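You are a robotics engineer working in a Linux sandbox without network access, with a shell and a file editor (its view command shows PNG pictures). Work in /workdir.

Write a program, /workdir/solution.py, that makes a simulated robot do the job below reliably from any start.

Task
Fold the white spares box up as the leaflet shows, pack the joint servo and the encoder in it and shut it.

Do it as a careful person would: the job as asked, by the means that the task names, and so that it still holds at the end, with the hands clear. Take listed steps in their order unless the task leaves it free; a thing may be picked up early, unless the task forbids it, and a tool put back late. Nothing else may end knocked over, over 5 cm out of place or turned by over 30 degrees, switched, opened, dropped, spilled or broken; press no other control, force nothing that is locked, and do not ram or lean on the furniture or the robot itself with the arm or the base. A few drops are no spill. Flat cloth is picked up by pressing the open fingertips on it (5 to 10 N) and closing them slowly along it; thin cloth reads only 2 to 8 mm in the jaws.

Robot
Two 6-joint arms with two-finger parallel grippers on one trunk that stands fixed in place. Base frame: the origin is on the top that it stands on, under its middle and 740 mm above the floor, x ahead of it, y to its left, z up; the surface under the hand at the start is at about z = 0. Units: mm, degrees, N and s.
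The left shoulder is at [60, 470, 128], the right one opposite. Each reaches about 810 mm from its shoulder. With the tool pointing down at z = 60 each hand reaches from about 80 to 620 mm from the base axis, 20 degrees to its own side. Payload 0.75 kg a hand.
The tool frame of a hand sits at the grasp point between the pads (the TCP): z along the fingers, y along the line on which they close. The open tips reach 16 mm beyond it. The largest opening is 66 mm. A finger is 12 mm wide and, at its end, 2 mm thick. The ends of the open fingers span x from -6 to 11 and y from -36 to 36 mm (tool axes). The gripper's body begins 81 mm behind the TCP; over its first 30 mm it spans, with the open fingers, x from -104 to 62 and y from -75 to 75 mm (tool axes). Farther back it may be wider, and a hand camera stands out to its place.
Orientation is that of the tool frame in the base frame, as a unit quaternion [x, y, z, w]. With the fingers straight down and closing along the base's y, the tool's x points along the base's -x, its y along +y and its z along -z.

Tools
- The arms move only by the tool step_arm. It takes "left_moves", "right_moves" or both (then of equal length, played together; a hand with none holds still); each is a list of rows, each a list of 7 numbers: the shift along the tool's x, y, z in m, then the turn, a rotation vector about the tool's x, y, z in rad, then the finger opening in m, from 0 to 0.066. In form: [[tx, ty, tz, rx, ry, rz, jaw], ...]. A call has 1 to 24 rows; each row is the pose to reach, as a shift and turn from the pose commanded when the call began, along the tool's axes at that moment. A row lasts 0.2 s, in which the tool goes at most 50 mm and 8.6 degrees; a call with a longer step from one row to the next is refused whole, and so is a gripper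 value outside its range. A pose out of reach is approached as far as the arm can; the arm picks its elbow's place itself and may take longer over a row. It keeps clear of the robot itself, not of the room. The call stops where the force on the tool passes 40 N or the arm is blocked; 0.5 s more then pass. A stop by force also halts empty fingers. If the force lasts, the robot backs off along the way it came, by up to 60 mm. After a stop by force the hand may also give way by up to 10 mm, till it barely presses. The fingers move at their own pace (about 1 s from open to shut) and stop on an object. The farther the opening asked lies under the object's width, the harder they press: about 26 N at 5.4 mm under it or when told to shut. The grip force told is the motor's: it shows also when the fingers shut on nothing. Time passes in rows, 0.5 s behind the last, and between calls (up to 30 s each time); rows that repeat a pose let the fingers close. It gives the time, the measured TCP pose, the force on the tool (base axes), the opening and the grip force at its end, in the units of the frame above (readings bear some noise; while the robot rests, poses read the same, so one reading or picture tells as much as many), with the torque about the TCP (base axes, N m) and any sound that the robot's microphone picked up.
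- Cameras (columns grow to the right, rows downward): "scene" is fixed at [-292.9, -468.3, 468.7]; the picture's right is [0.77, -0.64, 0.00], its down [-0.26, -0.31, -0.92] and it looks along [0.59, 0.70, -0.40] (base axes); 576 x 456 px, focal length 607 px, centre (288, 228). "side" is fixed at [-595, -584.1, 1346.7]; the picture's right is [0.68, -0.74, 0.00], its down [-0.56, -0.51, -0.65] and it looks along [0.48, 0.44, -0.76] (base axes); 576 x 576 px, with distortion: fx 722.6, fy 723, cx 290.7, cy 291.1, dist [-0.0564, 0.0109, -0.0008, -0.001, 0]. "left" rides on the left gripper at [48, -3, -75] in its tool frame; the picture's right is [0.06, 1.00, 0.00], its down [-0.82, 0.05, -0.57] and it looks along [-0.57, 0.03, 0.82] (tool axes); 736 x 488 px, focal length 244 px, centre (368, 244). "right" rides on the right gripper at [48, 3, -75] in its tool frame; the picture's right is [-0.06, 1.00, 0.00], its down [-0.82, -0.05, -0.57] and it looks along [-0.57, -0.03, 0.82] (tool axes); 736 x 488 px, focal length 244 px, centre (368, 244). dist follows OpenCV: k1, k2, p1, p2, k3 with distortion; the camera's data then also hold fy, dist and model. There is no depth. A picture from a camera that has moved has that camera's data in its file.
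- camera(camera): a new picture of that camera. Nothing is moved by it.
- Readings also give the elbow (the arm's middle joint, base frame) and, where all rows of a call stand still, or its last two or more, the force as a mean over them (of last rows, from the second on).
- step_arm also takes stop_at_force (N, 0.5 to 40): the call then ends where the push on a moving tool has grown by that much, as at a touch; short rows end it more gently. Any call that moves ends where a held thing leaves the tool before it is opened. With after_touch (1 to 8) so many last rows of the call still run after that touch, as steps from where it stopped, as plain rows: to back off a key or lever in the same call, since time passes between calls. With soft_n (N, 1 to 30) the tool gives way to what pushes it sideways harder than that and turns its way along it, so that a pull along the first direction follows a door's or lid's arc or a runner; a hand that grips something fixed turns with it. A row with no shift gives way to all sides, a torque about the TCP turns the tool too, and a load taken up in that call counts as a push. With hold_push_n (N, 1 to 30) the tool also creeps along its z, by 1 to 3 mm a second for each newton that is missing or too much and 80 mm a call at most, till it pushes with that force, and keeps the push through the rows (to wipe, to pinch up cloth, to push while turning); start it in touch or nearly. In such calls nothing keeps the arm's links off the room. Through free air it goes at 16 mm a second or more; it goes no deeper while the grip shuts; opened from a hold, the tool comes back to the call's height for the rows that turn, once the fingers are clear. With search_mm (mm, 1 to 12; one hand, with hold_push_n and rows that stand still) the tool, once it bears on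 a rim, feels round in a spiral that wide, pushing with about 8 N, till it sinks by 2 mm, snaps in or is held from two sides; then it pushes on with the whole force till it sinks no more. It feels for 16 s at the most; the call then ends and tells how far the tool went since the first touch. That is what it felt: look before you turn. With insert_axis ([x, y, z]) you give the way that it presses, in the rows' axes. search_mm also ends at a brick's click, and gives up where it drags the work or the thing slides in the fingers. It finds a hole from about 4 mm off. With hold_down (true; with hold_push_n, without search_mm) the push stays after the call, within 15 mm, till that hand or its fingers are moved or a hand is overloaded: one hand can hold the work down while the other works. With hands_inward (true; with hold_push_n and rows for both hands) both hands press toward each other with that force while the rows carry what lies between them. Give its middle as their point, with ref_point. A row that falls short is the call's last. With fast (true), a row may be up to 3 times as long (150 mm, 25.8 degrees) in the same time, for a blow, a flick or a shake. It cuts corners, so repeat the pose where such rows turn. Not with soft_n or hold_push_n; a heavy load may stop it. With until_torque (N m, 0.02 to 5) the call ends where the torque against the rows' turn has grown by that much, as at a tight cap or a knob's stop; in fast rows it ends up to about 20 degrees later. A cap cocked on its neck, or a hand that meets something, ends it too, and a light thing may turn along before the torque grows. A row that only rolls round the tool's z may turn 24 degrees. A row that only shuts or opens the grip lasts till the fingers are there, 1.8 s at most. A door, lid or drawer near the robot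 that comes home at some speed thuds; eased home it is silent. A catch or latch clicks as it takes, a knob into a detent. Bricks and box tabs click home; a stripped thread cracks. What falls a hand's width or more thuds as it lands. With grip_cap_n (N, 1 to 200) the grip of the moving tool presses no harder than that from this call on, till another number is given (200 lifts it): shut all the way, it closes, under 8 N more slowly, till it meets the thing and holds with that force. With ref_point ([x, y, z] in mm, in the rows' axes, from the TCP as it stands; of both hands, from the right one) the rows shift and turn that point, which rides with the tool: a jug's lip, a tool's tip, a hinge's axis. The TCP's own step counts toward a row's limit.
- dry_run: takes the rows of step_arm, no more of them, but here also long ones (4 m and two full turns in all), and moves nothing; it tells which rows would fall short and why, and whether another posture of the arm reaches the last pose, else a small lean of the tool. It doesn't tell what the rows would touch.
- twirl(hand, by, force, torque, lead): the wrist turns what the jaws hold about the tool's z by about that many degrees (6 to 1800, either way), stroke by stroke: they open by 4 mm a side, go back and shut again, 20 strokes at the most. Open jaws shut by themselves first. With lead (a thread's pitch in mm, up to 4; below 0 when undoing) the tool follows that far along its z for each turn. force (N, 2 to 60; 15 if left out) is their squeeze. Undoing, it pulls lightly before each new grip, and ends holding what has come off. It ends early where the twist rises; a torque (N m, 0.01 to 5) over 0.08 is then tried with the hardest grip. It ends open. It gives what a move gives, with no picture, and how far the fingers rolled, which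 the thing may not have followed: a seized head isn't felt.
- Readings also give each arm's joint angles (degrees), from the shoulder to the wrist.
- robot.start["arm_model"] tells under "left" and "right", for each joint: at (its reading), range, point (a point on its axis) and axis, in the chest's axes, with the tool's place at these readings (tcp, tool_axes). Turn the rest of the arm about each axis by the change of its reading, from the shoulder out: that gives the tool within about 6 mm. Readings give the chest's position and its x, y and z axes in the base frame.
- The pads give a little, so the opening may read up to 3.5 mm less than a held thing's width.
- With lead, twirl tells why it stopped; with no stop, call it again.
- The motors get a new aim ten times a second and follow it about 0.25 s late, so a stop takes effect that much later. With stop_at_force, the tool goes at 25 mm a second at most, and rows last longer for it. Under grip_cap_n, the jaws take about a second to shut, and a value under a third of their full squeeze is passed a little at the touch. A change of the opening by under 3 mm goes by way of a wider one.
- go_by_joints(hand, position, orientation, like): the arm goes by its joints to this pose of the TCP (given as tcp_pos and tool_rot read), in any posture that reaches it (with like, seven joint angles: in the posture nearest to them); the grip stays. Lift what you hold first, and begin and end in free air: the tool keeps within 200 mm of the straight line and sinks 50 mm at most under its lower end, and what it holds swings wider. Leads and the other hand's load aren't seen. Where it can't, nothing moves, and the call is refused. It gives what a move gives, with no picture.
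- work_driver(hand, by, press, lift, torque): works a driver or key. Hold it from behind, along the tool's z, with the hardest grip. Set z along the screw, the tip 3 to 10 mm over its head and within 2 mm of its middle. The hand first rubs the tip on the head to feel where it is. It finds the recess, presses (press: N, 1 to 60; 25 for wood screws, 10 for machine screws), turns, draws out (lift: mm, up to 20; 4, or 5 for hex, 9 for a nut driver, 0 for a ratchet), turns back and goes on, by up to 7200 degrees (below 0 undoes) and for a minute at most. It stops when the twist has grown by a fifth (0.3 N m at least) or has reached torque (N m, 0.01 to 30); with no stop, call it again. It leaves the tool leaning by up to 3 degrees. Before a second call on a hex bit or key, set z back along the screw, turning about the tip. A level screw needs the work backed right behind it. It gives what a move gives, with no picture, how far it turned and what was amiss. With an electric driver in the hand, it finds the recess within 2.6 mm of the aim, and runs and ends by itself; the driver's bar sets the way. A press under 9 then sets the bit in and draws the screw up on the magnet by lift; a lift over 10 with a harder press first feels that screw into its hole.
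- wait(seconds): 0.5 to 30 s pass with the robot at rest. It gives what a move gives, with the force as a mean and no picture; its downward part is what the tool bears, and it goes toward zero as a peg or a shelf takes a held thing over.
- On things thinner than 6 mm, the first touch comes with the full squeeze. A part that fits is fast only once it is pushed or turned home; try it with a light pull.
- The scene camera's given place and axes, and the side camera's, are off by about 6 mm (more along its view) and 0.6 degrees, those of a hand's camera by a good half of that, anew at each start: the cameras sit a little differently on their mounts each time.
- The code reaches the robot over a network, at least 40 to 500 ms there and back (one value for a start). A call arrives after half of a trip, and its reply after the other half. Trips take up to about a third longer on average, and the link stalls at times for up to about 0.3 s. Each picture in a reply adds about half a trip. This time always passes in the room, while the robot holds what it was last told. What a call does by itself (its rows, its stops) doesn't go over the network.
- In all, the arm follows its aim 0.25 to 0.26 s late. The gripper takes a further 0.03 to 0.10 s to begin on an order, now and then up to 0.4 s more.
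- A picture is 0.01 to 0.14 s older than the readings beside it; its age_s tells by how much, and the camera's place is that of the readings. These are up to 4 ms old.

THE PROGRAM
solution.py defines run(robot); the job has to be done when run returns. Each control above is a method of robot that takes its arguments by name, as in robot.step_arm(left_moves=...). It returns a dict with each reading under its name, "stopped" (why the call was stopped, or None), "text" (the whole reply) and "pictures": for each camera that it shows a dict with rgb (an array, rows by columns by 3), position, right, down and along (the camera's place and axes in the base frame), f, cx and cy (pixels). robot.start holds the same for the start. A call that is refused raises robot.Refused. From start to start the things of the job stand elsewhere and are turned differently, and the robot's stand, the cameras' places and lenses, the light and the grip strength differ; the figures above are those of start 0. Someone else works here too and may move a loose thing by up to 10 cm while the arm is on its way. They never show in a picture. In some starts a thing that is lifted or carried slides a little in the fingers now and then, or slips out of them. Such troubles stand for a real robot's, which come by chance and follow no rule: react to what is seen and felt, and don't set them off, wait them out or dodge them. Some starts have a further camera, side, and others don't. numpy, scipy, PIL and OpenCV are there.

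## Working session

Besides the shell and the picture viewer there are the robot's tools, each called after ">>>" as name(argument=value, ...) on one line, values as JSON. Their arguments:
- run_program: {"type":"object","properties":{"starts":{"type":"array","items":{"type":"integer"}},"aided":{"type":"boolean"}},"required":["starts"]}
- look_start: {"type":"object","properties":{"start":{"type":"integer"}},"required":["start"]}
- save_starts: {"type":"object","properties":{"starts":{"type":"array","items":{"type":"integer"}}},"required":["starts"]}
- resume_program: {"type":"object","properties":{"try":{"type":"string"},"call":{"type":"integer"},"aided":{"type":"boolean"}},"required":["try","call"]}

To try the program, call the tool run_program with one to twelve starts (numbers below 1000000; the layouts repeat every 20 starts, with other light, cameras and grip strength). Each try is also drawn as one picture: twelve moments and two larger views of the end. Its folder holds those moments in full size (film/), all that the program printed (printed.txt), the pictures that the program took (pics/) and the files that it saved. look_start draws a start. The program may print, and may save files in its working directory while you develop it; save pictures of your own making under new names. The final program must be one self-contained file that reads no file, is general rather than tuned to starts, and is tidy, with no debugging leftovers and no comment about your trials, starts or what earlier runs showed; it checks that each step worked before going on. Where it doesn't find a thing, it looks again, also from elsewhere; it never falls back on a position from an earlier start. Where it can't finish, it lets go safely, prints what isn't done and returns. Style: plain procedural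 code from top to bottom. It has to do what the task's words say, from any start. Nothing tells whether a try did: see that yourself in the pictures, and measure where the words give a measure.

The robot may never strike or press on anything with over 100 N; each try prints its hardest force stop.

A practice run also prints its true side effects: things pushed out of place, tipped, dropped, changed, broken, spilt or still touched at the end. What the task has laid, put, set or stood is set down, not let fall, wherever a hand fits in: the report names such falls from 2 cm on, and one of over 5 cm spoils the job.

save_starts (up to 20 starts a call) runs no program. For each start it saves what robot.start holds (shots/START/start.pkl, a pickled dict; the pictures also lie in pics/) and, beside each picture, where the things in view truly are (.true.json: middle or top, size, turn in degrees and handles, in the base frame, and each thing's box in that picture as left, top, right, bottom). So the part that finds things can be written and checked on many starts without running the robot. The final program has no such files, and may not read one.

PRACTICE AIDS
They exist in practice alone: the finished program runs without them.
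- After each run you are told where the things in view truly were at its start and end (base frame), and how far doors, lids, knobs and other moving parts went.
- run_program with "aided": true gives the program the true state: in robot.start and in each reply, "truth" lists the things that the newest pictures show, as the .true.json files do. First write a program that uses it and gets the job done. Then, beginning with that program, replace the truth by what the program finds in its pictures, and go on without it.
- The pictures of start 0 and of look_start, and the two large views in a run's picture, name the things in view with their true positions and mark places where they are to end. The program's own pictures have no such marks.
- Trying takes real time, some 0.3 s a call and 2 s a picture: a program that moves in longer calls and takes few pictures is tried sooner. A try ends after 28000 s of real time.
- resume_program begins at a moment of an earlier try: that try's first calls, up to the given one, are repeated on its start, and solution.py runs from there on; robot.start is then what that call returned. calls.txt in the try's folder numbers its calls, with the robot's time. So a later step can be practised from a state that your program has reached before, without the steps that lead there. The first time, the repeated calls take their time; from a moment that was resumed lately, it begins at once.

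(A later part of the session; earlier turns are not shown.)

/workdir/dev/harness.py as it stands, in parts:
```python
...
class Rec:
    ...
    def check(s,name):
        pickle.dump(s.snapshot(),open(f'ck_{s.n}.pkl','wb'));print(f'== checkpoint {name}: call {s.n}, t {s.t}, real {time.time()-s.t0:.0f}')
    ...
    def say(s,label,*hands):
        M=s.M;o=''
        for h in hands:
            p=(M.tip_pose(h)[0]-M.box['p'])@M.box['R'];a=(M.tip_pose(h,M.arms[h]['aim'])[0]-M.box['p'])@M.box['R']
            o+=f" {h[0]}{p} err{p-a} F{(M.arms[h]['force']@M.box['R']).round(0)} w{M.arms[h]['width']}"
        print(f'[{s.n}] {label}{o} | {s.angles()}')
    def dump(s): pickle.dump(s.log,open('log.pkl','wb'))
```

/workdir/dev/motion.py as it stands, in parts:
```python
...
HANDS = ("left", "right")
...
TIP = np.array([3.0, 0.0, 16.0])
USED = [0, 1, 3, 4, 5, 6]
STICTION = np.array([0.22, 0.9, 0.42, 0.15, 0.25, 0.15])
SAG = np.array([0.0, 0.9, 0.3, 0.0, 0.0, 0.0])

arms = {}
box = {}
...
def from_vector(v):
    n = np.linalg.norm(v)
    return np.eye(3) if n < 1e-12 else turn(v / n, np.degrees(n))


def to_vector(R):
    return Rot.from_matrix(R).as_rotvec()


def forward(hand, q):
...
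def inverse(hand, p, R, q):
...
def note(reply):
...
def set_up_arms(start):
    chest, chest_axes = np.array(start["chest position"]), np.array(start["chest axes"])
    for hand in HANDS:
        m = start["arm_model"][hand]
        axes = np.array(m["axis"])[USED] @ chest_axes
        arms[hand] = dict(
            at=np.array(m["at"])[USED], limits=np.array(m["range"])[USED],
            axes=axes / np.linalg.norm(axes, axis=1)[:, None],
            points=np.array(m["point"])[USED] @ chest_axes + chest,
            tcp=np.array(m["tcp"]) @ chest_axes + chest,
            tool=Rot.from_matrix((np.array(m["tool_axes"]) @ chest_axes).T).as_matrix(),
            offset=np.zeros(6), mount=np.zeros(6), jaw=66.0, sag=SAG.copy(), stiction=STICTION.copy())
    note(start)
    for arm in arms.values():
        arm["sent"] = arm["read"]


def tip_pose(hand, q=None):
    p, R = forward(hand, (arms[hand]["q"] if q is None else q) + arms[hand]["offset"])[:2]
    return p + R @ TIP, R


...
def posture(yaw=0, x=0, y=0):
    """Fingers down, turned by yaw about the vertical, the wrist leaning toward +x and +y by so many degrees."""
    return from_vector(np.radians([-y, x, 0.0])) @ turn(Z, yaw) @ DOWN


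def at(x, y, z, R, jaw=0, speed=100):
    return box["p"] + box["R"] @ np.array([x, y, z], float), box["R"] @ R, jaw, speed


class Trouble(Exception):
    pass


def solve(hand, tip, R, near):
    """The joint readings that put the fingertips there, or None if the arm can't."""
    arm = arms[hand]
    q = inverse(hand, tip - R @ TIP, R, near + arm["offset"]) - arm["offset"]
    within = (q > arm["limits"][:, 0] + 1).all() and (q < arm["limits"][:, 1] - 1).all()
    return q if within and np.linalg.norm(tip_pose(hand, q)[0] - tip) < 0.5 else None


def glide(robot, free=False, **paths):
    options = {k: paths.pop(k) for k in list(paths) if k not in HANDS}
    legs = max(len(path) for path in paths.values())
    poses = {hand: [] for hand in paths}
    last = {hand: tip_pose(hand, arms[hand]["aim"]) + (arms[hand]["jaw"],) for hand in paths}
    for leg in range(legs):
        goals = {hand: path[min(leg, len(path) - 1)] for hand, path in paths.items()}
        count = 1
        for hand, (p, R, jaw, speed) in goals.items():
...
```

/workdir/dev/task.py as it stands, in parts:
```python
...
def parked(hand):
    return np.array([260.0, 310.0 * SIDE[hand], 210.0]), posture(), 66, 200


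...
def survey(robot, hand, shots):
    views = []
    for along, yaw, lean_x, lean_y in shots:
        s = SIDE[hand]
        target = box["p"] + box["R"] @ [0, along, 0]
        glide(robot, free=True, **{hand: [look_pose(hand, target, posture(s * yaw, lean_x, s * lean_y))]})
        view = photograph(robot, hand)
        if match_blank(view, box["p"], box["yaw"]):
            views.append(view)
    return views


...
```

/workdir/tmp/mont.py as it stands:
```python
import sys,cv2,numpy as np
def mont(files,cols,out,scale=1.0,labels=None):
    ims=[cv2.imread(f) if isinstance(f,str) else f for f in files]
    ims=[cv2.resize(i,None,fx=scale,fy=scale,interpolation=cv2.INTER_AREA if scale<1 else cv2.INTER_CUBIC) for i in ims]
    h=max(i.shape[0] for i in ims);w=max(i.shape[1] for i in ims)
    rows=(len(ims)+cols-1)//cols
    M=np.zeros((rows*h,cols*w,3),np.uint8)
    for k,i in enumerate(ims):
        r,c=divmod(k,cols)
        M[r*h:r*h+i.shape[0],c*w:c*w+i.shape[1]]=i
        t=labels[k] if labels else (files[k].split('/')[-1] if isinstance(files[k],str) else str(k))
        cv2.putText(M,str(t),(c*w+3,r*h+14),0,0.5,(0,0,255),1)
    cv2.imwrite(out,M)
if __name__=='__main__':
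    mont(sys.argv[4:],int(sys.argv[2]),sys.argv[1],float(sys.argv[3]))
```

```bash
cd /workdir; python - <<'E'
import re
s=open('dev/motion.py').read()
s=s.replace('''STICTION = np.array([0.22, 0.9, 0.42, 0.15, 0.25, 0.15])
SAG = np.array([0.0, 0.9, 0.3, 0.0, 0.0, 0.0])
''','''STIFFNESS = np.array([190.0, 150.0, 230.0, 78.0, 36.0, 10.0])
''')
s=s.replace(', sag=SAG.copy(), stiction=STICTION.copy())',', push=np.zeros(3))')
i=s.index('def at(');j=s.index('class Trouble')
s=s[:i]+'''def at(x, y, z, R, jaw=0, speed=100, finger=0, push=(0, 0, 0)):
    """A waypoint in the box's frame, for the middle between the fingertips or for the tip of one finger."""
    tip = np.array([x, y, z], float) - finger * jaw / 2 * R[:, 1]
    return box["p"] + box["R"] @ tip, box["R"] @ R, jaw, speed, box["R"] @ push


'''+s[j:]
i=s.index('def glide(')
s=s[:i]+'''def command(hand, q, trend, push):
    """The pose to ask for so that soft joints with friction get to q and the fingertips push with that force."""
    p, R, axes, points = forward(hand, q)
    wrist = p - 200 * R[:, 2]
    weights = [(1, 0.8, (points[1] + points[2]) / 2), (2, 0.7, (points[2] + wrist) / 2), (5, 0.9, p - R @ [10, 0, 110])]
    load = sum((np.arange(6) <= joint) * mass * (np.cross(place - points, -9.81e-3 * Z) * axes).sum(1)
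               for joint, mass, place in weights)
    sag = load * [0, 0.187, 0.1, 0.6, 0.4, 0]
    stiction = np.array([0.17, 0.43 + 0.11 * abs(load[1]), 0.52, 0.14, 0.21, 0.15])
    torque = (np.cross(p + R @ TIP - points, push) * axes).sum(1) / 1000
    return forward(hand, q - sag + stiction * trend + np.degrees(torque / STIFFNESS))[:2]


def glide(robot, **paths):
    options = {k: paths.pop(k) for k in list(paths) if k not in HANDS}
    legs = max(len(path) for path in paths.values())
    poses = {hand: [] for hand in paths}
    last = {hand: tip_pose(hand, arms[hand]["aim"]) + (arms[hand]["jaw"], arms[hand]["push"]) for hand in paths}
    for leg in range(legs):
        goals = {hand: path[min(leg, len(path) - 1)] for hand, path in paths.items()}
        count = 1
        for hand, (p, R, jaw, speed, push) in goals.items():
            count = max(count, np.linalg.norm(p - last[hand][0]) / (0.2 * speed),
                        np.degrees(np.linalg.norm(to_vector(R @ last[hand][1].T))) / 7,
                        abs(jaw - last[hand][2]) / 16, np.linalg.norm(push - last[hand][3]) / 5)
        count = int(np.ceil(count - 0.01))
        for hand, (p, R, jaw, _, push) in goals.items():
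            p0, R0, jaw0, push0 = last[hand]
            swing = to_vector(R @ R0.T)
            for s in np.arange(1, count + 1) / count:
                poses[hand].append((p0 + s * (p - p0), from_vector(s * swing) @ R0, jaw0 + s * (jaw - jaw0),
                                    push0 + s * (push - push0)))
            last[hand] = p, R, jaw, push
    commands, ends = {hand: [] for hand in paths}, {}
    for hand in paths:
        q, trend = arms[hand]["aim"], np.zeros(6)
        for tip, R, jaw, push in poses[hand]:
            before, q = q, solve(hand, tip, R, q)
            if q is None:
                raise Trouble(f"the {hand} hand can't reach {tip.round()}")
            trend = np.clip(trend + (q - before) / 0.15, -1, 1)
            commands[hand].append(command(hand, q, trend, push) + (jaw,))
        commands[hand] += [commands[hand][-1], command(hand, q, 0, push) + (jaw,)]
        ends[hand] = dict(aim=q, jaw=jaw, push=push)
    total = len(next(iter(commands.values())))
    for part in np.array_split(np.arange(total), -(-total // 24)):
        rows = {}
        for hand in paths:
            p0, R0 = arms[hand]["sent"]
            rows[hand + "_moves"] = [[*map(float, (p - p0) @ R0 / 1000), *map(float, to_vector(R0.T @ R)), float(jaw) / 1000]
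                                     for p, R, jaw in (commands[hand][k] for k in part)]
            arms[hand]["sent"] = commands[hand][part[-1]][:2]
        reply = note(robot.step_arm(**rows, **options))
        if reply["stopped"]:
            raise Trouble("stopped: " + str(reply["stopped"]))
    for hand in paths:
        arms[hand].update(ends[hand])
    return reply
'''
open('dev/motion.py','w').write(s)
s=open('dev/task.py').read()
s=s.replace('free=True, ','').replace(', 66, 200\n',', 66, 200, np.zeros(3)\n')
open('dev/task.py','w').write(s)
s=open('dev/harness.py').read()
s=s.replace("        s.n=n\n","        s.n=n\n        for a in s.M.arms.values(): a.setdefault('push',np.zeros(3))\n")
open('dev/harness.py','w').write(s)
E
cat > solution.py <<'E'
import sys; sys.path.insert(0,'/workdir/dev')
import task as M
from task import *
from harness import Rec
def run(robot):
    robot=Rec(robot,M); robot.load('007',44)
    # two-handed: right holds the floor, left lifts with the far pad
    RR=posture(90,0,-45)
    def RL(l): return posture(90,l,0)   # tool y = -x for yaw 90 -> far finger is -1
    print(RL(0))
    L=lambda x,z,l,sp=40,jaw=66: at(x,35,z,RL(l),jaw,sp,finger=-1)
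    glide(robot,left=[L(130,60,30,200)],right=[at(-20,10,60,RR,40,200)])
    glide(robot,left=[L(130,10,30,80)],right=[at(-20,10,10,RR,40)]); robot.say('near','left','right')
    glide(robot,right=[at(-20,10,3,RR,40,30),at(-20,10,3,RR,40,30,push=(0,0,-12))]); robot.say('held','left','right')
    glide(robot,left=[L(128,-1.5,30,30)]); robot.say('down','left')
    robot.check('held')
    glide(robot,left=[L(120,-1,30,30)]); robot.say('in','left')
    for a,r in ((5,42),(10,42),(20,40),(40,36),(60,34),(80,34),(90,34)):
        glide(robot,left=[L(76.5+r*np.cos(np.radians(a)),r*np.sin(np.radians(a)),30-a/4)]); robot.say(f'arc{a}','left')
    robot.camera(camera='right');robot.say('pic')
    robot.check('up')
    glide(robot,left=[L(120,35,10)]); robot.say('released','left')
    robot.wait(seconds=10); robot.say('waited')
    robot.dump()
E
```

```text
(no output)
```

>>> resume_program(try="007_start11", call=44, aided=true)

```text
start 11: the program ran to its end; ended at 121 s after 15 calls; force stops 0; side effects: spares box is still touched; picture: runs/009_start11/film.png
truly, at the start (base frame, mm): white spares box middle [225.0, 24.0, 2.0], turned 18.0 degrees; joint servo middle [158.0, -214.0, 10.0], turned -31.0 degrees; white spares box inside top [225.0, 25.0, 3.0], turned 18.0 degrees; encoder middle [461.0, -129.0, 10.0], turned -26.0 degrees; white spares box right side middle [322.0, 55.0, 2.0], turned to -0.0 degrees (shut 90.0, open 0.0); white spares box right front ear middle [354.0, -48.0, 2.0], turned to -0.0 degrees (shut 90.0, open 0.0); white spares box right back ear middle [289.0, 155.0, 2.0], turned to 0.0 degrees (shut 90.0, open 0.0); white spares box front wall middle [258.0, -77.0, 2.0], turned to -0.0 degrees (shut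 90.0, open 0.0); white spares box wall top middle [266.0, -104.0, 2.0], turned to -0.0 degrees (shut 90.0, open 0.0); white spares box back wall middle [193.0, 125.0, 2.0], turned to -0.0 degrees (shut 90.0, open 0.0); white spares box inner wall middle [275.0, -130.0, 2.0], turned to 0.0 degrees (shut 90.0, open 0.0); leaflet middle [607.0, 26.0, 133.0], turned -90.0 degrees; red patch lead middle [317.0, -291.0, 3.0]; white spares box left side middle [129.0, -7.0, 2.0], turned to -0.0 degrees (shut 90.0, open 0.0); white spares box right lid wing middle [248.0, 252.0, 2.0], turned to 0.0 degrees (shut 90.0, open 0.0); white spares box left front ear middle [162.0, -109.0, 2.0], turned to -0.0 degrees (shut 90.0, open 0.0)
truly, at the end (base frame, mm): white spares box middle [211.0, 44.0, 2.0], turned 5.0 degrees; joint servo middle [158.0, -214.0, 10.0], turned -31.0 degrees; white spares box inside top [211.0, 45.0, 3.0], turned 5.0 degrees; encoder middle [461.0, -129.0, 10.0], turned -26.0 degrees; white spares box right side middle [312.0, 52.0, 2.0], turned to 0.0 degrees (shut 90.0, open 0.0); white spares box left side middle [110.0, 35.0, 2.0], turned to 0.1 degrees (shut 90.0, open 0.0); white spares box right back ear middle [303.0, 157.0, 2.0], turned to 0.2 degrees (shut 90.0, open 0.0); white spares box back wall middle [203.0, 150.0, 2.0], turned to 0.1 degrees (shut 90.0, open 0.0); white spares box front wall middle [220.0, -62.0, 2.0], turned to 0.0 degrees (shut 90.0, open 0.0); white spares box left back ear middle [102.0, 141.0, 2.0], turned to 0.1 degrees (shut 90.0, open 0.0); white spares box left front ear middle [119.0, -72.0, 2.0], turned to 0.1 degrees (shut 90.0, open 0.0); white spares box wall top middle [222.0, -90.0, 2.0], turned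 to 0.2 degrees (shut 90.0, open 0.0); white spares box right front ear middle [321.0, -55.0, 2.0], turned to 0.0 degrees (shut 90.0, open 0.0); white spares box inner wall middle [224.0, -117.0, 2.0], turned to 0.0 degrees (shut 90.0, open 0.0); white spares box right lid wing middle [285.0, 261.0, 2.0], turned to 0.6 degrees (shut 90.0, open 0.0); white spares box lid middle [194.0, 250.0, 2.0], turned to -0.1 degrees (shut 90.0, open 0.0)
truly, parts that move: white spares box right side turns from 90 (shut) to 0 (open) degrees: -0 at the start, -0 to 0.2 on the way, 0 at the end; white spares box right front ear turns from 90 (shut) to 0 (open) degrees: -0 at the start, -0 to 0.1 on the way, 0 at the end; white spares box right back ear turns from 90 (shut) to 0 (open) degrees: 0 at the start, 0 to 0.2 on the way, 0.2 at the end; white spares box front wall turns from 90 (shut) to 0 (open) degrees: -0 at the start, -0 to -0 on the way, 0 at the end; white spares box wall top turns from 90 (shut) to 0 (open) degrees: -0 at the start, -0 to 0.2 on the way, 0.2 at the end; white spares box back wall turns from 90 (shut) to 0 (open) degrees: -0 at the start, -0.1 to 0.1 on the way, 0.1 at the end; white spares box inner wall turns from 90 (shut) to 0 (open) degrees: 0 at the start, 0 to 0 on the way, 0 at the end; white spares box left side turns from 90 (shut) to 0 (open) degrees: -0 at the start, -0 to 0.1 on the way, 0.1 at the end
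[[-0. -1.  0.]
 [-1.  0.  0.]
 [ 0.  0. -1.]]
[46] near l[101.1  35.   25.3] err[-0.3 -0.  -1.2] F[ 3. -3.  0.] w65.9 r[-20.    9.8   9.9] err[-0.  -0.2 -0.1] F[-0. -0. -1.] w40.2 | box[211, 42, 2],5,t0
[47] held l[101.   35.   25.4] err[-0.4  0.  -1.1] F[ 3. -3. -1.] w65.9 r[-19.3  11.2   7.2] err[0.7 1.2 4.2] F[ 3.  1. 14.] w40.2 | box[211, 44, 2],5,t0
[48] down l[100.   35.1  17.9] err[0.5 0.1 2.9] F[ 3. -3.  5.] w65.1 | box[211, 44, 2],5,t0
== checkpoint held: call 48, t 94.8, real 17
[49] in l[95.5 36.1 18. ] err[4.1 1.1 2.5] F[ 1.  0. -1.] w65.6 | box[211, 44, 2],5,t0
[50] arc5 l[93.5 36.2 19.7] err[4.1 1.2 0.2] F[ 9. -8.  1.] w65.6 | box[211, 44, 2],5,t0
[51] arc10 l[89.  34.3 22.8] err[ 0.4 -0.7  0.2] F[ 1. -1. -2.] w65.6 | box[211, 44, 2],5,t0
[52] arc20 l[84.  34.  28.4] err[-0.2 -1.   0.8] F[-2.  1. -2.] w65.6 | box[211, 44, 2],5,t0
[53] arc40 l[74.4 33.9 35.6] err[ 1.3 -1.1  1.1] F[ 7. -8.  0.] w65.6 | box[211, 44, 2],5,t0
[54] arc60 l[61.9 34.6 39.4] err[ 0.3 -0.4  1.4] F[-0.  2. -1.] w65.6 | box[211, 44, 2],5,t0
[55] arc80 l[50.3 33.9 41.1] err[ 0.4 -1.1  1.8] F[ 2. -2.  1.] w65.6 | box[211, 44, 2],5,t0
[56] arc90 l[44.3 33.3 39.4] err[ 0.5 -1.7  1.1] F[ 1. -3. -0.] w65.6 | box[211, 44, 2],5,t0
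[57] pic | box[211, 44, 2],5,t0
== checkpoint up: call 57, t 106.8, real 47
[58] released l[87.2 35.7 39.9] err[-0.3  0.7 -0.8] F[-4.  7. -3.] w65.6 | box[211, 44, 2],5,t0
[59] waited | box[211, 44, 2],5,t0
```

```bash
cd /workdir; cat > solution.py <<'E'
import sys; sys.path.insert(0,'/workdir/dev')
import task as M
from task import *
from harness import Rec
def run(robot):
    robot=Rec(robot,M); robot.load('009',48)
    def RL(l): return posture(90,l,0)
    L=lambda x,z,l,sp=40,jaw=66,push=(0,0,0): at(x,35,z,RL(l),jaw,sp,finger=-1,push=push)
    robot.camera(camera='left');robot.camera(camera='right')
    for x in (124,121,118,115,112):
        glide(robot,left=[L(x,-1,30,30)]); robot.say(f'in{x}','left')
        robot.camera(camera='left')
    robot.camera(camera='right')
    robot.dump()
E
```

```text
(no output)
```

>>> resume_program(try="009_start11", call=48, aided=true)

```text
start 11: the program ran to its end; ended at 105 s after 13 calls; force stops 0; side effects: spares box is still touched; spares box right side is still touched; picture: runs/010_start11/film.png
truly, at the start (base frame, mm): white spares box middle [225.0, 24.0, 2.0], turned 18.0 degrees; joint servo middle [158.0, -214.0, 10.0], turned -31.0 degrees; white spares box inside top [225.0, 25.0, 3.0], turned 18.0 degrees; encoder middle [461.0, -129.0, 10.0], turned -26.0 degrees; white spares box right side middle [322.0, 55.0, 2.0], turned to -0.0 degrees (shut 90.0, open 0.0); white spares box right front ear middle [354.0, -48.0, 2.0], turned to -0.0 degrees (shut 90.0, open 0.0); white spares box right back ear middle [289.0, 155.0, 2.0], turned to 0.0 degrees (shut 90.0, open 0.0); white spares box front wall middle [258.0, -77.0, 2.0], turned to -0.0 degrees (shut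 90.0, open 0.0); white spares box wall top middle [266.0, -104.0, 2.0], turned to -0.0 degrees (shut 90.0, open 0.0); white spares box back wall middle [193.0, 125.0, 2.0], turned to -0.0 degrees (shut 90.0, open 0.0); white spares box inner wall middle [275.0, -130.0, 2.0], turned to 0.0 degrees (shut 90.0, open 0.0); leaflet middle [607.0, 26.0, 133.0], turned -90.0 degrees; red patch lead middle [317.0, -291.0, 3.0]; white spares box left side middle [129.0, -7.0, 2.0], turned to -0.0 degrees (shut 90.0, open 0.0); white spares box right lid wing middle [248.0, 252.0, 2.0], turned to 0.0 degrees (shut 90.0, open 0.0); white spares box left front ear middle [162.0, -109.0, 2.0], turned to -0.0 degrees (shut 90.0, open 0.0)
truly, at the end (base frame, mm): white spares box middle [211.0, 43.0, 2.0], turned 5.0 degrees; joint servo middle [158.0, -214.0, 10.0], turned -31.0 degrees; white spares box inside top [210.0, 45.0, 3.0], turned 5.0 degrees; encoder middle [461.0, -129.0, 10.0], turned -26.0 degrees; white spares box right side middle [311.0, 52.0, 2.0], turned to 0.2 degrees (shut 90.0, open 0.0); white spares box right back ear middle [302.0, 157.0, 2.0], turned to 0.2 degrees (shut 90.0, open 0.0); white spares box left side middle [110.0, 34.0, 2.0], turned to 0.1 degrees (shut 90.0, open 0.0); white spares box back wall middle [201.0, 149.0, 2.0], turned to 0.1 degrees (shut 90.0, open 0.0); white spares box front wall middle [220.0, -63.0, 2.0], turned to 0.0 degrees (shut 90.0, open 0.0); white spares box left back ear middle [101.0, 140.0, 2.0], turned to 0.1 degrees (shut 90.0, open 0.0); white spares box left front ear middle [119.0, -73.0, 2.0], turned to 0.1 degrees (shut 90.0, open 0.0); white spares box wall top middle [222.0, -91.0, 2.0], turned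 to 0.2 degrees (shut 90.0, open 0.0); white spares box right front ear middle [320.0, -55.0, 2.0], turned to 0.1 degrees (shut 90.0, open 0.0); white spares box inner wall middle [225.0, -118.0, 2.0], turned to 0.0 degrees (shut 90.0, open 0.0); white spares box right lid wing middle [283.0, 261.0, 2.0], turned to 0.7 degrees (shut 90.0, open 0.0); white spares box lid middle [193.0, 250.0, 2.0], turned to -0.1 degrees (shut 90.0, open 0.0)
truly, parts that move: white spares box right side turns from 90 (shut) to 0 (open) degrees: -0 at the start, -0 to 0.2 on the way, 0.2 at the end; white spares box right front ear turns from 90 (shut) to 0 (open) degrees: -0 at the start, -0 to 0.1 on the way, 0.1 at the end; white spares box right back ear turns from 90 (shut) to 0 (open) degrees: 0 at the start, 0 to 0.2 on the way, 0.2 at the end; white spares box front wall turns from 90 (shut) to 0 (open) degrees: -0 at the start, -0 to -0 on the way, 0 at the end; white spares box wall top turns from 90 (shut) to 0 (open) degrees: -0 at the start, -0 to 0.2 on the way, 0.2 at the end; white spares box back wall turns from 90 (shut) to 0 (open) degrees: -0 at the start, -0.1 to 0.1 on the way, 0.1 at the end; white spares box inner wall turns from 90 (shut) to 0 (open) degrees: 0 at the start, 0 to 0 on the way, 0 at the end; white spares box left side turns from 90 (shut) to 0 (open) degrees: -0 at the start, -0 to 0.1 on the way, 0.1 at the end
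[51] in124 l[97.1 35.9 18.4] err[1.7 0.9 2.9] F[-3.  4. -1.] w66.0 | box[211, 43, 2],5,t0
[53] in121 l[95.5 35.2 18.2] err[3.1 0.2 2.7] F[ 1. -1.  2.] w66.0 | box[211, 43, 2],5,t0
[55] in118 l[95.2 35.6 18.2] err[5.8 0.6 2.7] F[ 5. -2. -1.] w66.0 | box[211, 43, 2],5,t0
[57] in115 l[95.1 35.5 17.7] err[8.7 0.5 2.2] F[ 14. -10.   4.] w66.0 | box[211, 43, 2],5,t0
[59] in112 l[94.5 36.8 17.6] err[11.1  1.8  2.1] F[10. -4.  0.] w66.0 | box[211, 43, 2],5,t0
```

```bash
cd /workdir; ls runs/010*/pics/*.png; python - <<'E'
import cv2,glob,sys
sys.path.insert(0,'tmp')
from mont import mont
f=sorted(glob.glob('runs/010*/pics/*_left.png'));g=sorted(glob.glob('runs/010*/pics/*_right.png'))
mont([f[1],f[-1],g[1],g[-1]],2,'tmp/m1.png',1)
E
```

```text
runs/010_start11/pics/066_left.png
runs/010_start11/pics/067_right.png
runs/010_start11/pics/070_left.png
runs/010_start11/pics/072_left.png
runs/010_start11/pics/074_left.png
runs/010_start11/pics/077_left.png
runs/010_start11/pics/079_left.png
runs/010_start11/pics/080_right.png
```

View /workdir/tmp/m1.png

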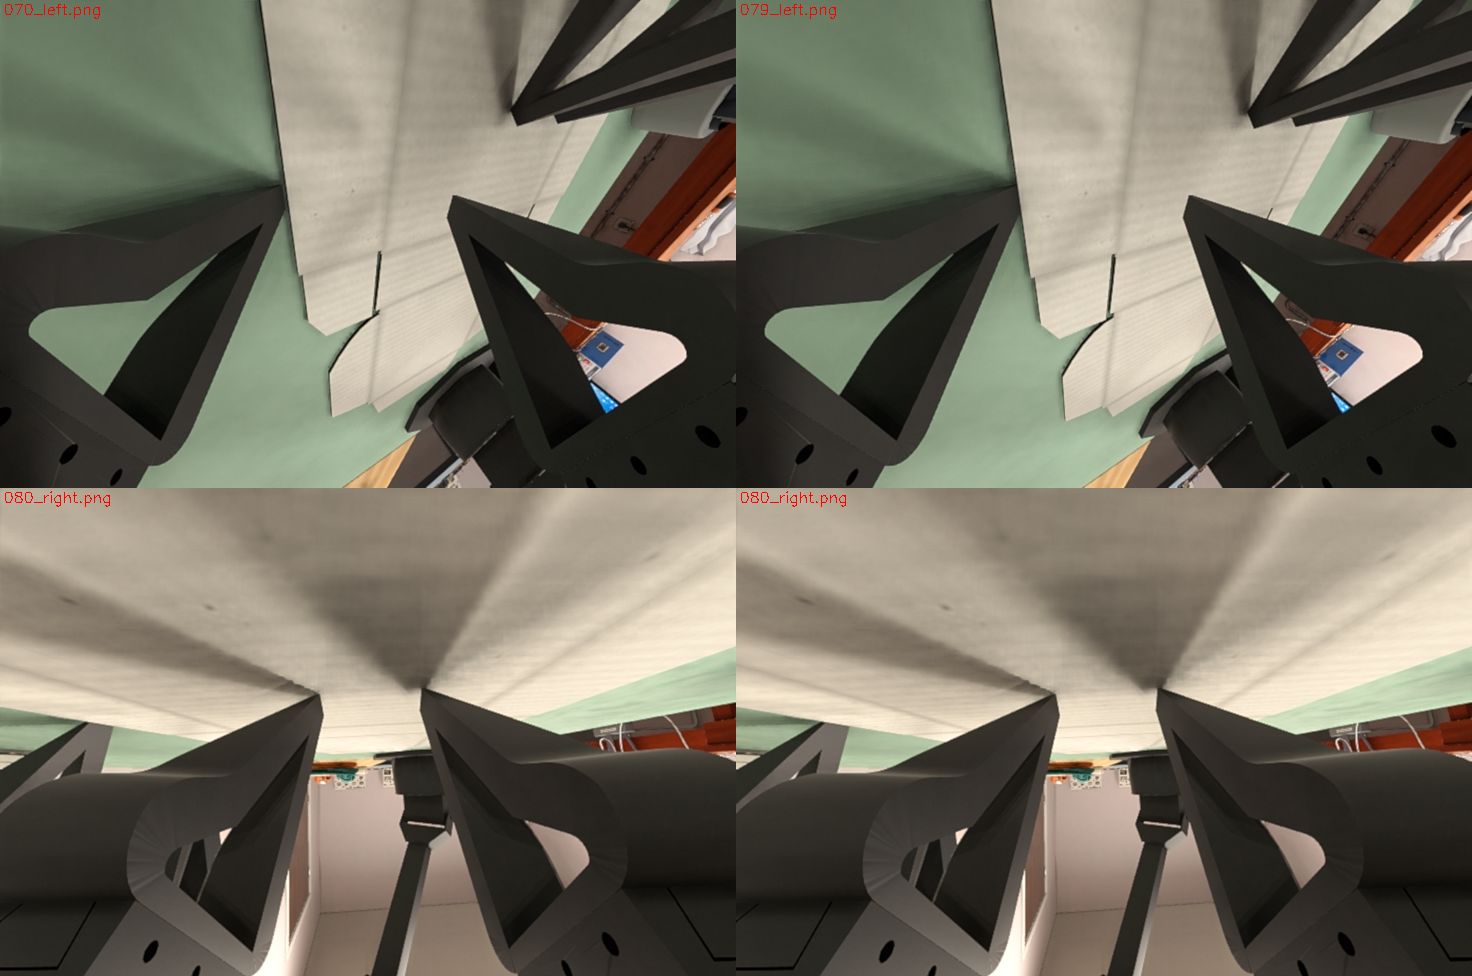

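```bash
cd /workdir; cat > solution.py <<'E'
import sys; sys.path.insert(0,'/workdir/dev')
import task as M
from task import *
from harness import Rec
def run(robot):
    robot=Rec(robot,M); robot.load('009',48)
    def RL(l): return posture(90,l,0)
    L=lambda x,z,l,sp=40,jaw=66,push=(0,0,0): at(x,35,z,RL(l),jaw,sp,finger=-1,push=push)
    glide(robot,left=[L(124,-1,30,30),L(124,-1,30,30,push=(-12,0,0))]); robot.say('in','left')
    for z in (1,2,3,4,5,6,8,10,14):
        glide(robot,left=[L(124-z*z/98,z,30,30,push=(-12,0,0))]); robot.say(f'z{z}','left')
        print([t['now'] for t in robot.truth if t['name'].endswith('right side')])
    robot.camera(camera='left')
    robot.dump()
E
```

```text
(no output)
```

>>> resume_program(try="009_start11", call=48, aided=true)

```text
start 11: the program ran to its end; ended at 109 s after 11 calls; force stops 0; side effects: spares box is still touched; picture: runs/011_start11/film.png
truly, at the start (base frame, mm): white spares box middle [225.0, 24.0, 2.0], turned 18.0 degrees; joint servo middle [158.0, -214.0, 10.0], turned -31.0 degrees; white spares box inside top [225.0, 25.0, 3.0], turned 18.0 degrees; encoder middle [461.0, -129.0, 10.0], turned -26.0 degrees; white spares box right side middle [322.0, 55.0, 2.0], turned to -0.0 degrees (shut 90.0, open 0.0); white spares box right front ear middle [354.0, -48.0, 2.0], turned to -0.0 degrees (shut 90.0, open 0.0); white spares box right back ear middle [289.0, 155.0, 2.0], turned to 0.0 degrees (shut 90.0, open 0.0); white spares box front wall middle [258.0, -77.0, 2.0], turned to -0.0 degrees (shut 90.0, open 0.0); white spares box wall top middle [266.0, -104.0, 2.0], turned to -0.0 degrees (shut 90.0, open 0.0); white spares box back wall middle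 [193.0, 125.0, 2.0], turned to -0.0 degrees (shut 90.0, open 0.0); white spares box inner wall middle [275.0, -130.0, 2.0], turned to 0.0 degrees (shut 90.0, open 0.0); leaflet middle [607.0, 26.0, 133.0], turned -90.0 degrees; red patch lead middle [317.0, -291.0, 3.0]; white spares box left side middle [129.0, -7.0, 2.0], turned to -0.0 degrees (shut 90.0, open 0.0); white spares box right lid wing middle [248.0, 252.0, 2.0], turned to 0.0 degrees (shut 90.0, open 0.0); white spares box left front ear middle [162.0, -109.0, 2.0], turned to -0.0 degrees (shut 90.0, open 0.0)
truly, at the end (base frame, mm): white spares box middle [203.0, 43.0, 2.0], turned 7.0 degrees; joint servo middle [158.0, -214.0, 10.0], turned -31.0 degrees; white spares box inside top [203.0, 45.0, 3.0], turned 7.0 degrees; encoder middle [461.0, -129.0, 10.0], turned -26.0 degrees; white spares box right side middle [304.0, 55.0, 2.0], turned to 0.0 degrees (shut 90.0, open 0.0); white spares box right back ear middle [291.0, 160.0, 2.0], turned to 0.2 degrees (shut 90.0, open 0.0); white spares box left side middle [103.0, 31.0, 2.0], turned to 0.1 degrees (shut 90.0, open 0.0); white spares box back wall middle [190.0, 148.0, 2.0], turned to 0.1 degrees (shut 90.0, open 0.0); white spares box front wall middle [216.0, -63.0, 2.0], turned to 0.2 degrees (shut 90.0, open 0.0); white spares box wall top middle [219.0, -90.0, 2.0], turned to 0.2 degrees (shut 90.0, open 0.0); white spares box left back ear middle [90.0, 136.0, 2.0], turned to 0.1 degrees (shut 90.0, open 0.0); white spares box left front ear middle [116.0, -76.0, 2.0], turned to 0.1 degrees (shut 90.0, open 0.0); white spares box right front ear middle [316.0, -52.0, 2.0], turned to 0.0 degrees (shut 90.0, open 0.0); white spares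 box inner wall middle [223.0, -118.0, 2.0], turned to 0.0 degrees (shut 90.0, open 0.0); white spares box right lid wing middle [268.0, 263.0, 2.0], turned to 0.7 degrees (shut 90.0, open 0.0); white spares box lid middle [178.0, 249.0, 2.0], turned to -0.0 degrees (shut 90.0, open 0.0)
truly, parts that move: white spares box right side turns from 90 (shut) to 0 (open) degrees: -0 at the start, -0 to 7 on the way, 0 at the end; white spares box right front ear turns from 90 (shut) to 0 (open) degrees: -0 at the start, -0 to 0.1 on the way, 0 at the end; white spares box right back ear turns from 90 (shut) to 0 (open) degrees: 0 at the start, 0 to 0.2 on the way, 0.2 at the end; white spares box front wall turns from 90 (shut) to 0 (open) degrees: -0 at the start, -0 to 0.2 on the way, 0.2 at the end; white spares box wall top turns from 90 (shut) to 0 (open) degrees: -0 at the start, -0 to 0.2 on the way, 0.2 at the end; white spares box back wall turns from 90 (shut) to 0 (open) degrees: -0 at the start, -0.1 to 0.1 on the way, 0.1 at the end; white spares box inner wall turns from 90 (shut) to 0 (open) degrees: 0 at the start, 0 to 0 on the way, 0 at the end; white spares box left side turns from 90 (shut) to 0 (open) degrees: -0 at the start, -0 to 0.1 on the way, 0.1 at the end
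[49] in l[90.  39.7 20.3] err[-5.4  4.7  4.8] F[ 8.  2. -0.] w65.9 | box[206, 43, 2],6,t0
[50] z1 l[88.4 40.7 22. ] err[-7.   5.7  4.5] F[10.  1.  1.] w65.9 | box[205, 43, 2],6,t0 RS=1
[1.4]
[51] z2 l[88.1 40.9 22.3] err[-7.3  5.9  3.8] F[ 5.  5. -1.] w65.9 | box[205, 43, 2],6,t0 RS=2
[1.6]
[52] z3 l[87.8 41.  23.3] err[-7.5  6.   3.8] F[ 3.  7. -0.] w65.9 | box[205, 43, 2],7,t0 RS=2
[2.5]
[53] z4 l[87.7 41.  23.4] err[-7.5  6.   2.9] F[12. -4.  1.] w65.9 | box[205, 43, 2],7,t0 RS=3
[2.6]
[54] z5 l[87.6 41.  23. ] err[-7.5  6.   1.5] F[ 9.  0. -1.] w65.9 | box[204, 43, 2],7,t0 RS=2
[2.1]
[55] z6 l[86.7 41.7 23.6] err[-8.4  6.7  1.1] F[ 5.  4. -2.] w65.9 | box[204, 43, 2],7,t0 RS=3
[2.8]
[56] z8 l[86.5 41.8 25.2] err[-8.2  6.8  0.7] F[ 4.  6. -4.] w65.9 | box[204, 43, 2],7,t0 RS=5
[4.7]
[57] z10 l[85.8 41.9 27.4] err[-8.6  6.9  0.9] F[ 7.  2. -2.] w65.9 | box[203, 43, 2],7,t0 RS=7
[7.0]
[58] z14 l[74.6 36.  31.7] err[-18.8   1.    1.2] F[ 8. -9.  1.] w65.9 | box[203, 43, 2],7,t0
[0.0]
```

```bash
cd /workdir; python - <<'E'
s=open('dev/motion.py').read()
s=s.replace("finger=0, push=(0, 0, 0)):","offset=0, push=(0, 0, 0)):").replace("- finger * jaw / 2 * R[:, 1]","- offset * R[:, 1]")
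s=s.replace("for the middle between the fingertips or for the tip of one finger.","for the point between the fingertips that lies offset along the closing line.")
s=s.replace(''',
                        abs(jaw - last[hand][2]) / 16, np''',''',
                        np''').replace("jaw0 + s * (jaw - jaw0),\n                                    push0","jaw, push0").replace("p0, R0, jaw0, push0 = last","p0, R0, _, push0 = last")
open('dev/motion.py','w').write(s)
E
cat > solution.py <<'E'
import sys; sys.path.insert(0,'/workdir/dev')
import task as M
from task import *
from harness import Rec
def run(robot):
    robot=Rec(robot,M); robot.load('007',44)
    def RL(l): return posture(90,l,0)
    xn=65
    def L(z,l,w,jaw,sp=40,push=0): return at(xn,0,z,RL(l),jaw,sp,offset=w/2,push=(0,0,-push))
    glide(robot,left=[L(60,3,66,66,200),L(12,3,66,66,80)]); robot.say('near','left')
    glide(robot,left=[L(2,3,66,66,30),L(2,3,66,66,30,8)]); robot.say('down','left')
    glide(robot,left=[L(2,3,60,0,30,12)]*3,grip_cap_n=10); robot.say('shut','left')
    glide(robot,left=[L(2,3,60,0,30,18)]); robot.say('shut','left')
    robot.check('pinched')
    for a in (5,10,20,30,45,60):
        c,s=np.cos(np.radians(a)),np.sin(np.radians(a))
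        d=np.array([76.5+48.9*c+1.5*s-xn,48.9*s-1.5*c-1.5])
        glide(robot,left=[L(2,-np.degrees(np.arctan2(d[1],d[0])),np.linalg.norm(d),0,30,18)]); robot.say(f'a{a}','left')
    robot.camera(camera='left')
    robot.check('lifted')
    glide(robot,left=[L(2,-np.degrees(np.arctan2(d[1],d[0])),66,66,30,18)]*3); robot.say(f'open','left')
    robot.wait(seconds=5); robot.say('waited')
    robot.dump()
E
```

```text
(no output)
```

>>> resume_program(try="007_start11", call=44, aided=true)

```text
start 11: the program crashed; ended at 100 s after 7 calls; force stops 0; side effects: spares box is still touched; spares box right side is still touched; picture: runs/012_start11/film.png
truly, at the start (base frame, mm): white spares box middle [225.0, 24.0, 2.0], turned 18.0 degrees; joint servo middle [158.0, -214.0, 10.0], turned -31.0 degrees; white spares box inside top [225.0, 25.0, 3.0], turned 18.0 degrees; encoder middle [461.0, -129.0, 10.0], turned -26.0 degrees; white spares box right side middle [322.0, 55.0, 2.0], turned to -0.0 degrees (shut 90.0, open 0.0); white spares box right front ear middle [354.0, -48.0, 2.0], turned to -0.0 degrees (shut 90.0, open 0.0); white spares box right back ear middle [289.0, 155.0, 2.0], turned to 0.0 degrees (shut 90.0, open 0.0); white spares box front wall middle [258.0, -77.0, 2.0], turned to -0.0 degrees (shut 90.0, open 0.0); white spares box wall top middle [266.0, -104.0, 2.0], turned to -0.0 degrees (shut 90.0, open 0.0); white spares box back wall middle [193.0, 125.0, 2.0], turned to -0.0 degrees (shut 90.0, open 0.0); white spares box inner wall middle [275.0, -130.0, 2.0], turned to 0.0 degrees (shut 90.0, open 0.0); leaflet middle [607.0, 26.0, 133.0], turned -90.0 degrees; red patch lead middle [317.0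, -291.0, 3.0]; white spares box left side middle [129.0, -7.0, 2.0], turned to -0.0 degrees (shut 90.0, open 0.0); white spares box right lid wing middle [248.0, 252.0, 2.0], turned to 0.0 degrees (shut 90.0, open 0.0); white spares box left front ear middle [162.0, -109.0, 2.0], turned to -0.0 degrees (shut 90.0, open 0.0)
truly, at the end (base frame, mm): white spares box middle [212.0, 43.0, 2.0], turned 5.0 degrees; joint servo middle [158.0, -214.0, 10.0], turned -31.0 degrees; white spares box inside top [212.0, 44.0, 3.0], turned 5.0 degrees; encoder middle [461.0, -129.0, 10.0], turned -26.0 degrees; white spares box right side middle [311.0, 51.0, 9.0], turned to 17.8 degrees (shut 90.0, open 0.0); white spares box right back ear middle [302.0, 156.0, 9.0], turned to 0.2 degrees (shut 90.0, open 0.0); white spares box right front ear middle [320.0, -56.0, 9.0], turned to 0.1 degrees (shut 90.0, open 0.0); white spares box back wall middle [203.0, 148.0, 2.0], turned to 0.1 degrees (shut 90.0, open 0.0); white spares box front wall middle [221.0, -63.0, 2.0], turned to 0.0 degrees (shut 90.0, open 0.0); white spares box wall top middle [223.0, -91.0, 2.0], turned to 0.2 degrees (shut 90.0, open 0.0); white spares box inner wall middle [225.0, -119.0, 2.0], turned to 0.0 degrees (shut 90.0, open 0.0); white spares box left side middle [111.0, 34.0, 2.0], turned to 0.1 degrees (shut 90.0, open 0.0); white spares box right lid wing middle [284.0, 260.0, 2.0], turned to 0.7 degrees (shut 90.0, open 0.0); white spares box left back ear middle [102.0, 139.0, 2.0], turned to 0.1 degrees (shut 90.0, open 0.0); white spares box lid middle [194.0, 249.0, 2.0], turned to -0.1 degrees (shut 90.0, open 0.0); white spares box left front ear middle [120.0, -73.0, 2.0], turned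 to 0.1 degrees (shut 90.0, open 0.0)
truly, parts that move: white spares box right side turns from 90 (shut) to 0 (open) degrees: -0 at the start, -0 to 17.8 on the way, 17.8 at the end; white spares box right front ear turns from 90 (shut) to 0 (open) degrees: -0 at the start, -0 to 0.1 on the way, 0.1 at the end; white spares box right back ear turns from 90 (shut) to 0 (open) degrees: 0 at the start, 0 to 0.2 on the way, 0.2 at the end; white spares box front wall turns from 90 (shut) to 0 (open) degrees: -0 at the start, -0 to -0 on the way, 0 at the end; white spares box wall top turns from 90 (shut) to 0 (open) degrees: -0 at the start, -0 to 0.2 on the way, 0.2 at the end; white spares box back wall turns from 90 (shut) to 0 (open) degrees: -0 at the start, -0.1 to 0.1 on the way, 0.1 at the end; white spares box inner wall turns from 90 (shut) to 0 (open) degrees: 0 at the start, 0 to 0 on the way, 0 at the end; white spares box left side turns from 90 (shut) to 0 (open) degrees: -0 at the start, -0 to 0.1 on the way, 0.1 at the end
[45] near l[97.5  1.3  9.9] err[-0.5  1.3 -0.4] F[-1.  3. -2.] w65.9 | box[211, 42, 2],5,t0
[46] down l[98.4  0.5  2.5] err[0.4 0.5 2.2] F[-5.  7. 10.] w65.7 | box[211, 42, 2],5,t0
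[47] shut l[98.   1.2  2. ] err[3.  1.2 1.6] F[-1.  6. 14.] w53.1 | box[212, 43, 2],5,t0
[48] shut l[98.1  1.2  2. ] err[3.1 1.2 1.6] F[ 1.  1. 26.] w53.1 | box[212, 43, 2],5,t0
== checkpoint pinched: call 48, t 94.2, real 15
[49] a5 l[98.3  1.3  3.7] err[3.2 1.3 1. ] F[-0.  5. 21.] w53.0 | box[212, 43, 2],5,t0 RS=4
[50] a10 l[97.9  1.4  5.8] err[2.9 1.4 1. ] F[-1.  4. 20.] w52.4 | box[212, 43, 2],5,t0 RS=9
[51] a20 l[97.   1.5  9.5] err[3.  1.5 0.6] F[ 1.  1. 23.] w52.4 | box[212, 43, 2],5,t0 RS=18
Traceback (most recent call last):
  File "solution.py", line 18, in run
    glide(robot,left=[L(2,-np.degrees(np.arctan2(d[1],d[0])),np.linalg.norm(d),0,30,18)]); robot.say(f'a{a}','left')
    ~~~~~^^^^^^^^^^^^^^^^^^^^^^^^^^^^^^^^^^^^^^^^^^^^^^^^^^^^^^^^^^^^^^^^^^^^^^^^^^^^^^^^
  File "/workdir/dev/motion.py", line 158, in glide
    raise Trouble(f"the {hand} hand can't reach {tip.round()}")
motion.Trouble: the left hand can't reach [309.  51.  14.]
```

```bash
cd /workdir
cat > tmp/off.py <<'E'
import sys,pickle,glob;sys.path.insert(0,'/workdir/dev')
import task as M
from task import *
np.set_printoptions(precision=1,suppress=True,linewidth=200)
def load(run,n):
    d=pickle.load(open(glob.glob(f'/workdir/runs/{run}*/ck_{n}.pkl')[0],'rb'))
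    for k,v in d.items(): getattr(M,k).clear();getattr(M,k).update(v)
E
python - <<'E'
import sys;sys.path.insert(0,'tmp')
from off import *
load('012',48)
print(arms['left']['limits'].T,arms['left']['offset'],arms['right']['offset'])
q=arms['left']['q']
for l in (3,-10,-20,-30,-40,-50):
    p,R=at(65,0,2,posture(90,l,0),offset=28)[:2]
    q=inverse('left',p-R@TIP,R,q);print(l,q)
E
```

```text
[[-175. -104.    2. -175. -105. -175.]
 [ 175.   70.  178.  175.  126.  175.]] [ 1.2 -0.2 -0.1 -1.8 -1.9 -1. ] [-1.3 -0.7  0.   3.1 -0.  -1.2]
3 [ 57.9  34.   80.8   2.9  66.5 151. ]
-10 [ 63.2  30.1  87.2 -10.7  59.3 162.7]
-20 [ 67.6  28.3  91.3 -23.   56.1 174.1]
-30 [ 72.   27.9  94.7 -36.1  55.5 186.7]
-40 [ 76.2  28.7  97.3 -48.7  57.6 199. ]
-50 [ 80.2  30.8  99.  -59.7  62.1 210. ]
```

```bash
cd /workdir; cat > solution.py <<'E'
import sys; sys.path.insert(0,'/workdir/dev')
import task as M
from task import *
from harness import Rec
def run(robot):
    robot=Rec(robot,M); robot.load('007',44)
    def RL(l): return posture(-90,l,0)
    xn=65
    def L(z,l,w,jaw,sp=40,push=0): return at(xn,0,z,RL(l),jaw,sp,offset=-w/2,push=(0,0,-push))
    glide(robot,left=[L(60,3,66,66,200),L(12,3,66,66,80)]); robot.say('near','left')
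    glide(robot,left=[L(2,3,66,66,30),L(2,3,66,66,30,10)]); robot.say('down','left')
    glide(robot,left=[L(2,3,62,0,30,15)]*3,grip_cap_n=8); robot.say('shut','left')
    robot.check('pinched')
    for a in (10,30,45,60):
        c,s=np.cos(np.radians(a)),np.sin(np.radians(a))
        d=np.array([76.5+48.9*c+1.5*s-xn,48.9*s-1.5*c-1.5])
        glide(robot,left=[L(2,-np.degrees(np.arctan2(d[1],d[0])),np.linalg.norm(d),0,30,15)]); robot.say(f'a{a}','left')
    robot.camera(camera='left')
    robot.check('lifted')
    glide(robot,left=[L(2,-np.degrees(np.arctan2(d[1],d[0])),66,66,30,15)]*3); robot.say(f'open','left')
    robot.wait(seconds=5); robot.say('waited')
    robot.wait(seconds=25); robot.say('waited')
    robot.dump()
E
```

```text
(no output)
```

>>> resume_program(try="007_start11", call=44, aided=true)

```text
start 11: the program ran to its end; ended at 133 s after 11 calls; force stops 0; side effects: spares box is still touched; picture: runs/013_start11/film.png
truly, at the start (base frame, mm): white spares box middle [225.0, 24.0, 2.0], turned 18.0 degrees; joint servo middle [158.0, -214.0, 10.0], turned -31.0 degrees; white spares box inside top [225.0, 25.0, 3.0], turned 18.0 degrees; encoder middle [461.0, -129.0, 10.0], turned -26.0 degrees; white spares box right side middle [322.0, 55.0, 2.0], turned to -0.0 degrees (shut 90.0, open 0.0); white spares box right front ear middle [354.0, -48.0, 2.0], turned to -0.0 degrees (shut 90.0, open 0.0); white spares box right back ear middle [289.0, 155.0, 2.0], turned to 0.0 degrees (shut 90.0, open 0.0); white spares box front wall middle [258.0, -77.0, 2.0], turned to -0.0 degrees (shut 90.0, open 0.0); white spares box wall top middle [266.0, -104.0, 2.0], turned to -0.0 degrees (shut 90.0, open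 0.0); white spares box back wall middle [193.0, 125.0, 2.0], turned to -0.0 degrees (shut 90.0, open 0.0); white spares box inner wall middle [275.0, -130.0, 2.0], turned to 0.0 degrees (shut 90.0, open 0.0); leaflet middle [607.0, 26.0, 133.0], turned -90.0 degrees; red patch lead middle [317.0, -291.0, 3.0]; white spares box left side middle [129.0, -7.0, 2.0], turned to -0.0 degrees (shut 90.0, open 0.0); white spares box right lid wing middle [248.0, 252.0, 2.0], turned to 0.0 degrees (shut 90.0, open 0.0); white spares box left front ear middle [162.0, -109.0, 2.0], turned to -0.0 degrees (shut 90.0, open 0.0)
truly, at the end (base frame, mm): white spares box middle [225.0, 46.0, 2.0], turned 5.0 degrees; joint servo middle [158.0, -214.0, 10.0], turned -31.0 degrees; white spares box inside top [225.0, 48.0, 3.0], turned 5.0 degrees; encoder middle [461.0, -129.0, 10.0], turned -26.0 degrees; white spares box right side middle [326.0, 56.0, 2.0], turned to 0.3 degrees (shut 90.0, open 0.0); white spares box right front ear middle [336.0, -51.0, 2.0], turned to 0.0 degrees (shut 90.0, open 0.0); white spares box right back ear middle [316.0, 161.0, 2.0], turned to 0.2 degrees (shut 90.0, open 0.0); white spares box front wall middle [235.0, -60.0, 2.0], turned to 0.1 degrees (shut 90.0, open 0.0); white spares box back wall middle [215.0, 152.0, 2.0], turned to 0.1 degrees (shut 90.0, open 0.0); white spares box wall top middle [238.0, -87.0, 2.0], turned to 0.2 degrees (shut 90.0, open 0.0); white spares box left side middle [124.0, 37.0, 2.0], turned to 0.1 degrees (shut 90.0, open 0.0); white spares box inner wall middle [240.0, -115.0, 2.0], turned to 0.0 degrees (shut 90.0, open 0.0); white spares box left front ear middle [135.0, -70.0, 2.0], turned to 0.1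 degrees (shut 90.0, open 0.0); white spares box left back ear middle [115.0, 142.0, 2.0], turned to 0.1 degrees (shut 90.0, open 0.0); white spares box right lid wing middle [296.0, 264.0, 2.0], turned to 0.6 degrees (shut 90.0, open 0.0); white spares box lid middle [206.0, 253.0, 2.0], turned to -0.1 degrees (shut 90.0, open 0.0)
truly, parts that move: white spares box right side turns from 90 (shut) to 0 (open) degrees: -0 at the start, -0 to 0.3 on the way, 0.3 at the end; white spares box right front ear turns from 90 (shut) to 0 (open) degrees: -0 at the start, -0 to 0.1 on the way, 0 at the end; white spares box right back ear turns from 90 (shut) to 0 (open) degrees: 0 at the start, 0 to 0.2 on the way, 0.2 at the end; white spares box front wall turns from 90 (shut) to 0 (open) degrees: -0 at the start, -0 to 0.1 on the way, 0.1 at the end; white spares box wall top turns from 90 (shut) to 0 (open) degrees: -0 at the start, -0 to 0.2 on the way, 0.2 at the end; white spares box back wall turns from 90 (shut) to 0 (open) degrees: -0 at the start, -0.1 to 0.1 on the way, 0.1 at the end; white spares box inner wall turns from 90 (shut) to 0 (open) degrees: 0 at the start, 0 to 0 on the way, 0 at the end; white spares box left side turns from 90 (shut) to 0 (open) degrees: -0 at the start, -0 to 0.1 on the way, 0.1 at the end
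[45] near l[97.8  0.8  8.8] err[-0.2  0.8 -1.5] F[-1.  3. -2.] w65.9 | box[211, 42, 2],5,t0
[46] down l[99.2 -0.1  2.4] err[ 1.3 -0.1  2.1] F[-0. -2. 18.] w65.3 | box[211, 42, 2],5,t0
[47] shut l[100.9   0.4   2. ] err[5.  0.4 1.7] F[ 3. -2. 21.] w57.8 | box[212, 43, 2],5,t0
== checkpoint pinched: call 47, t 92.3, real 11
[48] a10 l[92.3  0.2  5. ] err[-2.7  0.2  0.2] F[-1.  1. 24.] w39.8 | box[213, 43, 2],5,t0
[49] a30 l[83.5  0.3  5.9] err[-8.8  0.3 -6.9] F[-5.  4. 13.] w12.9 | box[218, 43, 2],5,t0
[50] a45 l[85.9  4.4  3.7] err[ -2.7   4.4 -14.3] F[0. 7. 6.] w0.3 | box[226, 47, 2],6,t0
[51] a60 l[85.2  4.4  3.7] err[  1.6   4.4 -18.3] F[3. 1. 6.] w0.3 | box[226, 47, 2],6,t0
== checkpoint lifted: call 52, t 99.1, real 28
[53] open l[92.7 -1.  27.1] err[ 5.3 -1.   1. ] F[ 3.  8. 20.] w62.2 | box[225, 47, 2],5,t0
[54] waited | box[225, 47, 2],5,t0
[55] waited | box[225, 46, 2],5,t0
```

```bash
cd /workdir; cat > solution.py <<'E'
import sys; sys.path.insert(0,'/workdir/dev')
import task as M
from task import *
from harness import Rec
def run(robot):
    robot=Rec(robot,M); robot.load('007',44)
    def RL(l): return posture(-90,l,0)
    xn=64
    def L(z,l,w,jaw,sp=40,push=0): return at(xn,0,z,RL(l),jaw,sp,offset=-w/2,push=(0,0,-push))
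    glide(robot,left=[L(60,3,66,66,200),L(12,3,66,66,80)]); robot.say('near','left')
    glide(robot,left=[L(2,3,66,66,30),L(2,3,66,66,30,4)]); robot.say('down','left')
    glide(robot,left=[L(2,3,62,53,30,4)]*2); robot.say('shut','left');print(robot.log[-1][3]['left_gripper_force'])
    glide(robot,left=[L(2,3,62,53,30,15)]); robot.say('press','left')
    glide(robot,left=[L(2,3,62,0,30,15)]*2,grip_cap_n=10); robot.say('cap','left');print(robot.log[-1][3]['left_gripper_force'])
    robot.check('pinched')
    for a in (10,30,45,60):
        c,s=np.cos(np.radians(a)),np.sin(np.radians(a))
        d=np.array([76.5+48.9*c+1.5*s-xn,48.9*s-1.5*c-1.5])
        glide(robot,left=[L(2,-np.degrees(np.arctan2(d[1],d[0])),np.linalg.norm(d),0,30,15)]); robot.say(f'a{a}','left')
    robot.camera(camera='left')
    robot.check('lifted')
    glide(robot,left=[L(2,-np.degrees(np.arctan2(d[1],d[0])),66,66,30,15)]*3); robot.say(f'open','left')
    robot.wait(seconds=5); robot.say('waited')
    robot.wait(seconds=20); robot.say('waited')
    robot.check('released')
    robot.dump()
E
```

```text
(no output)
```

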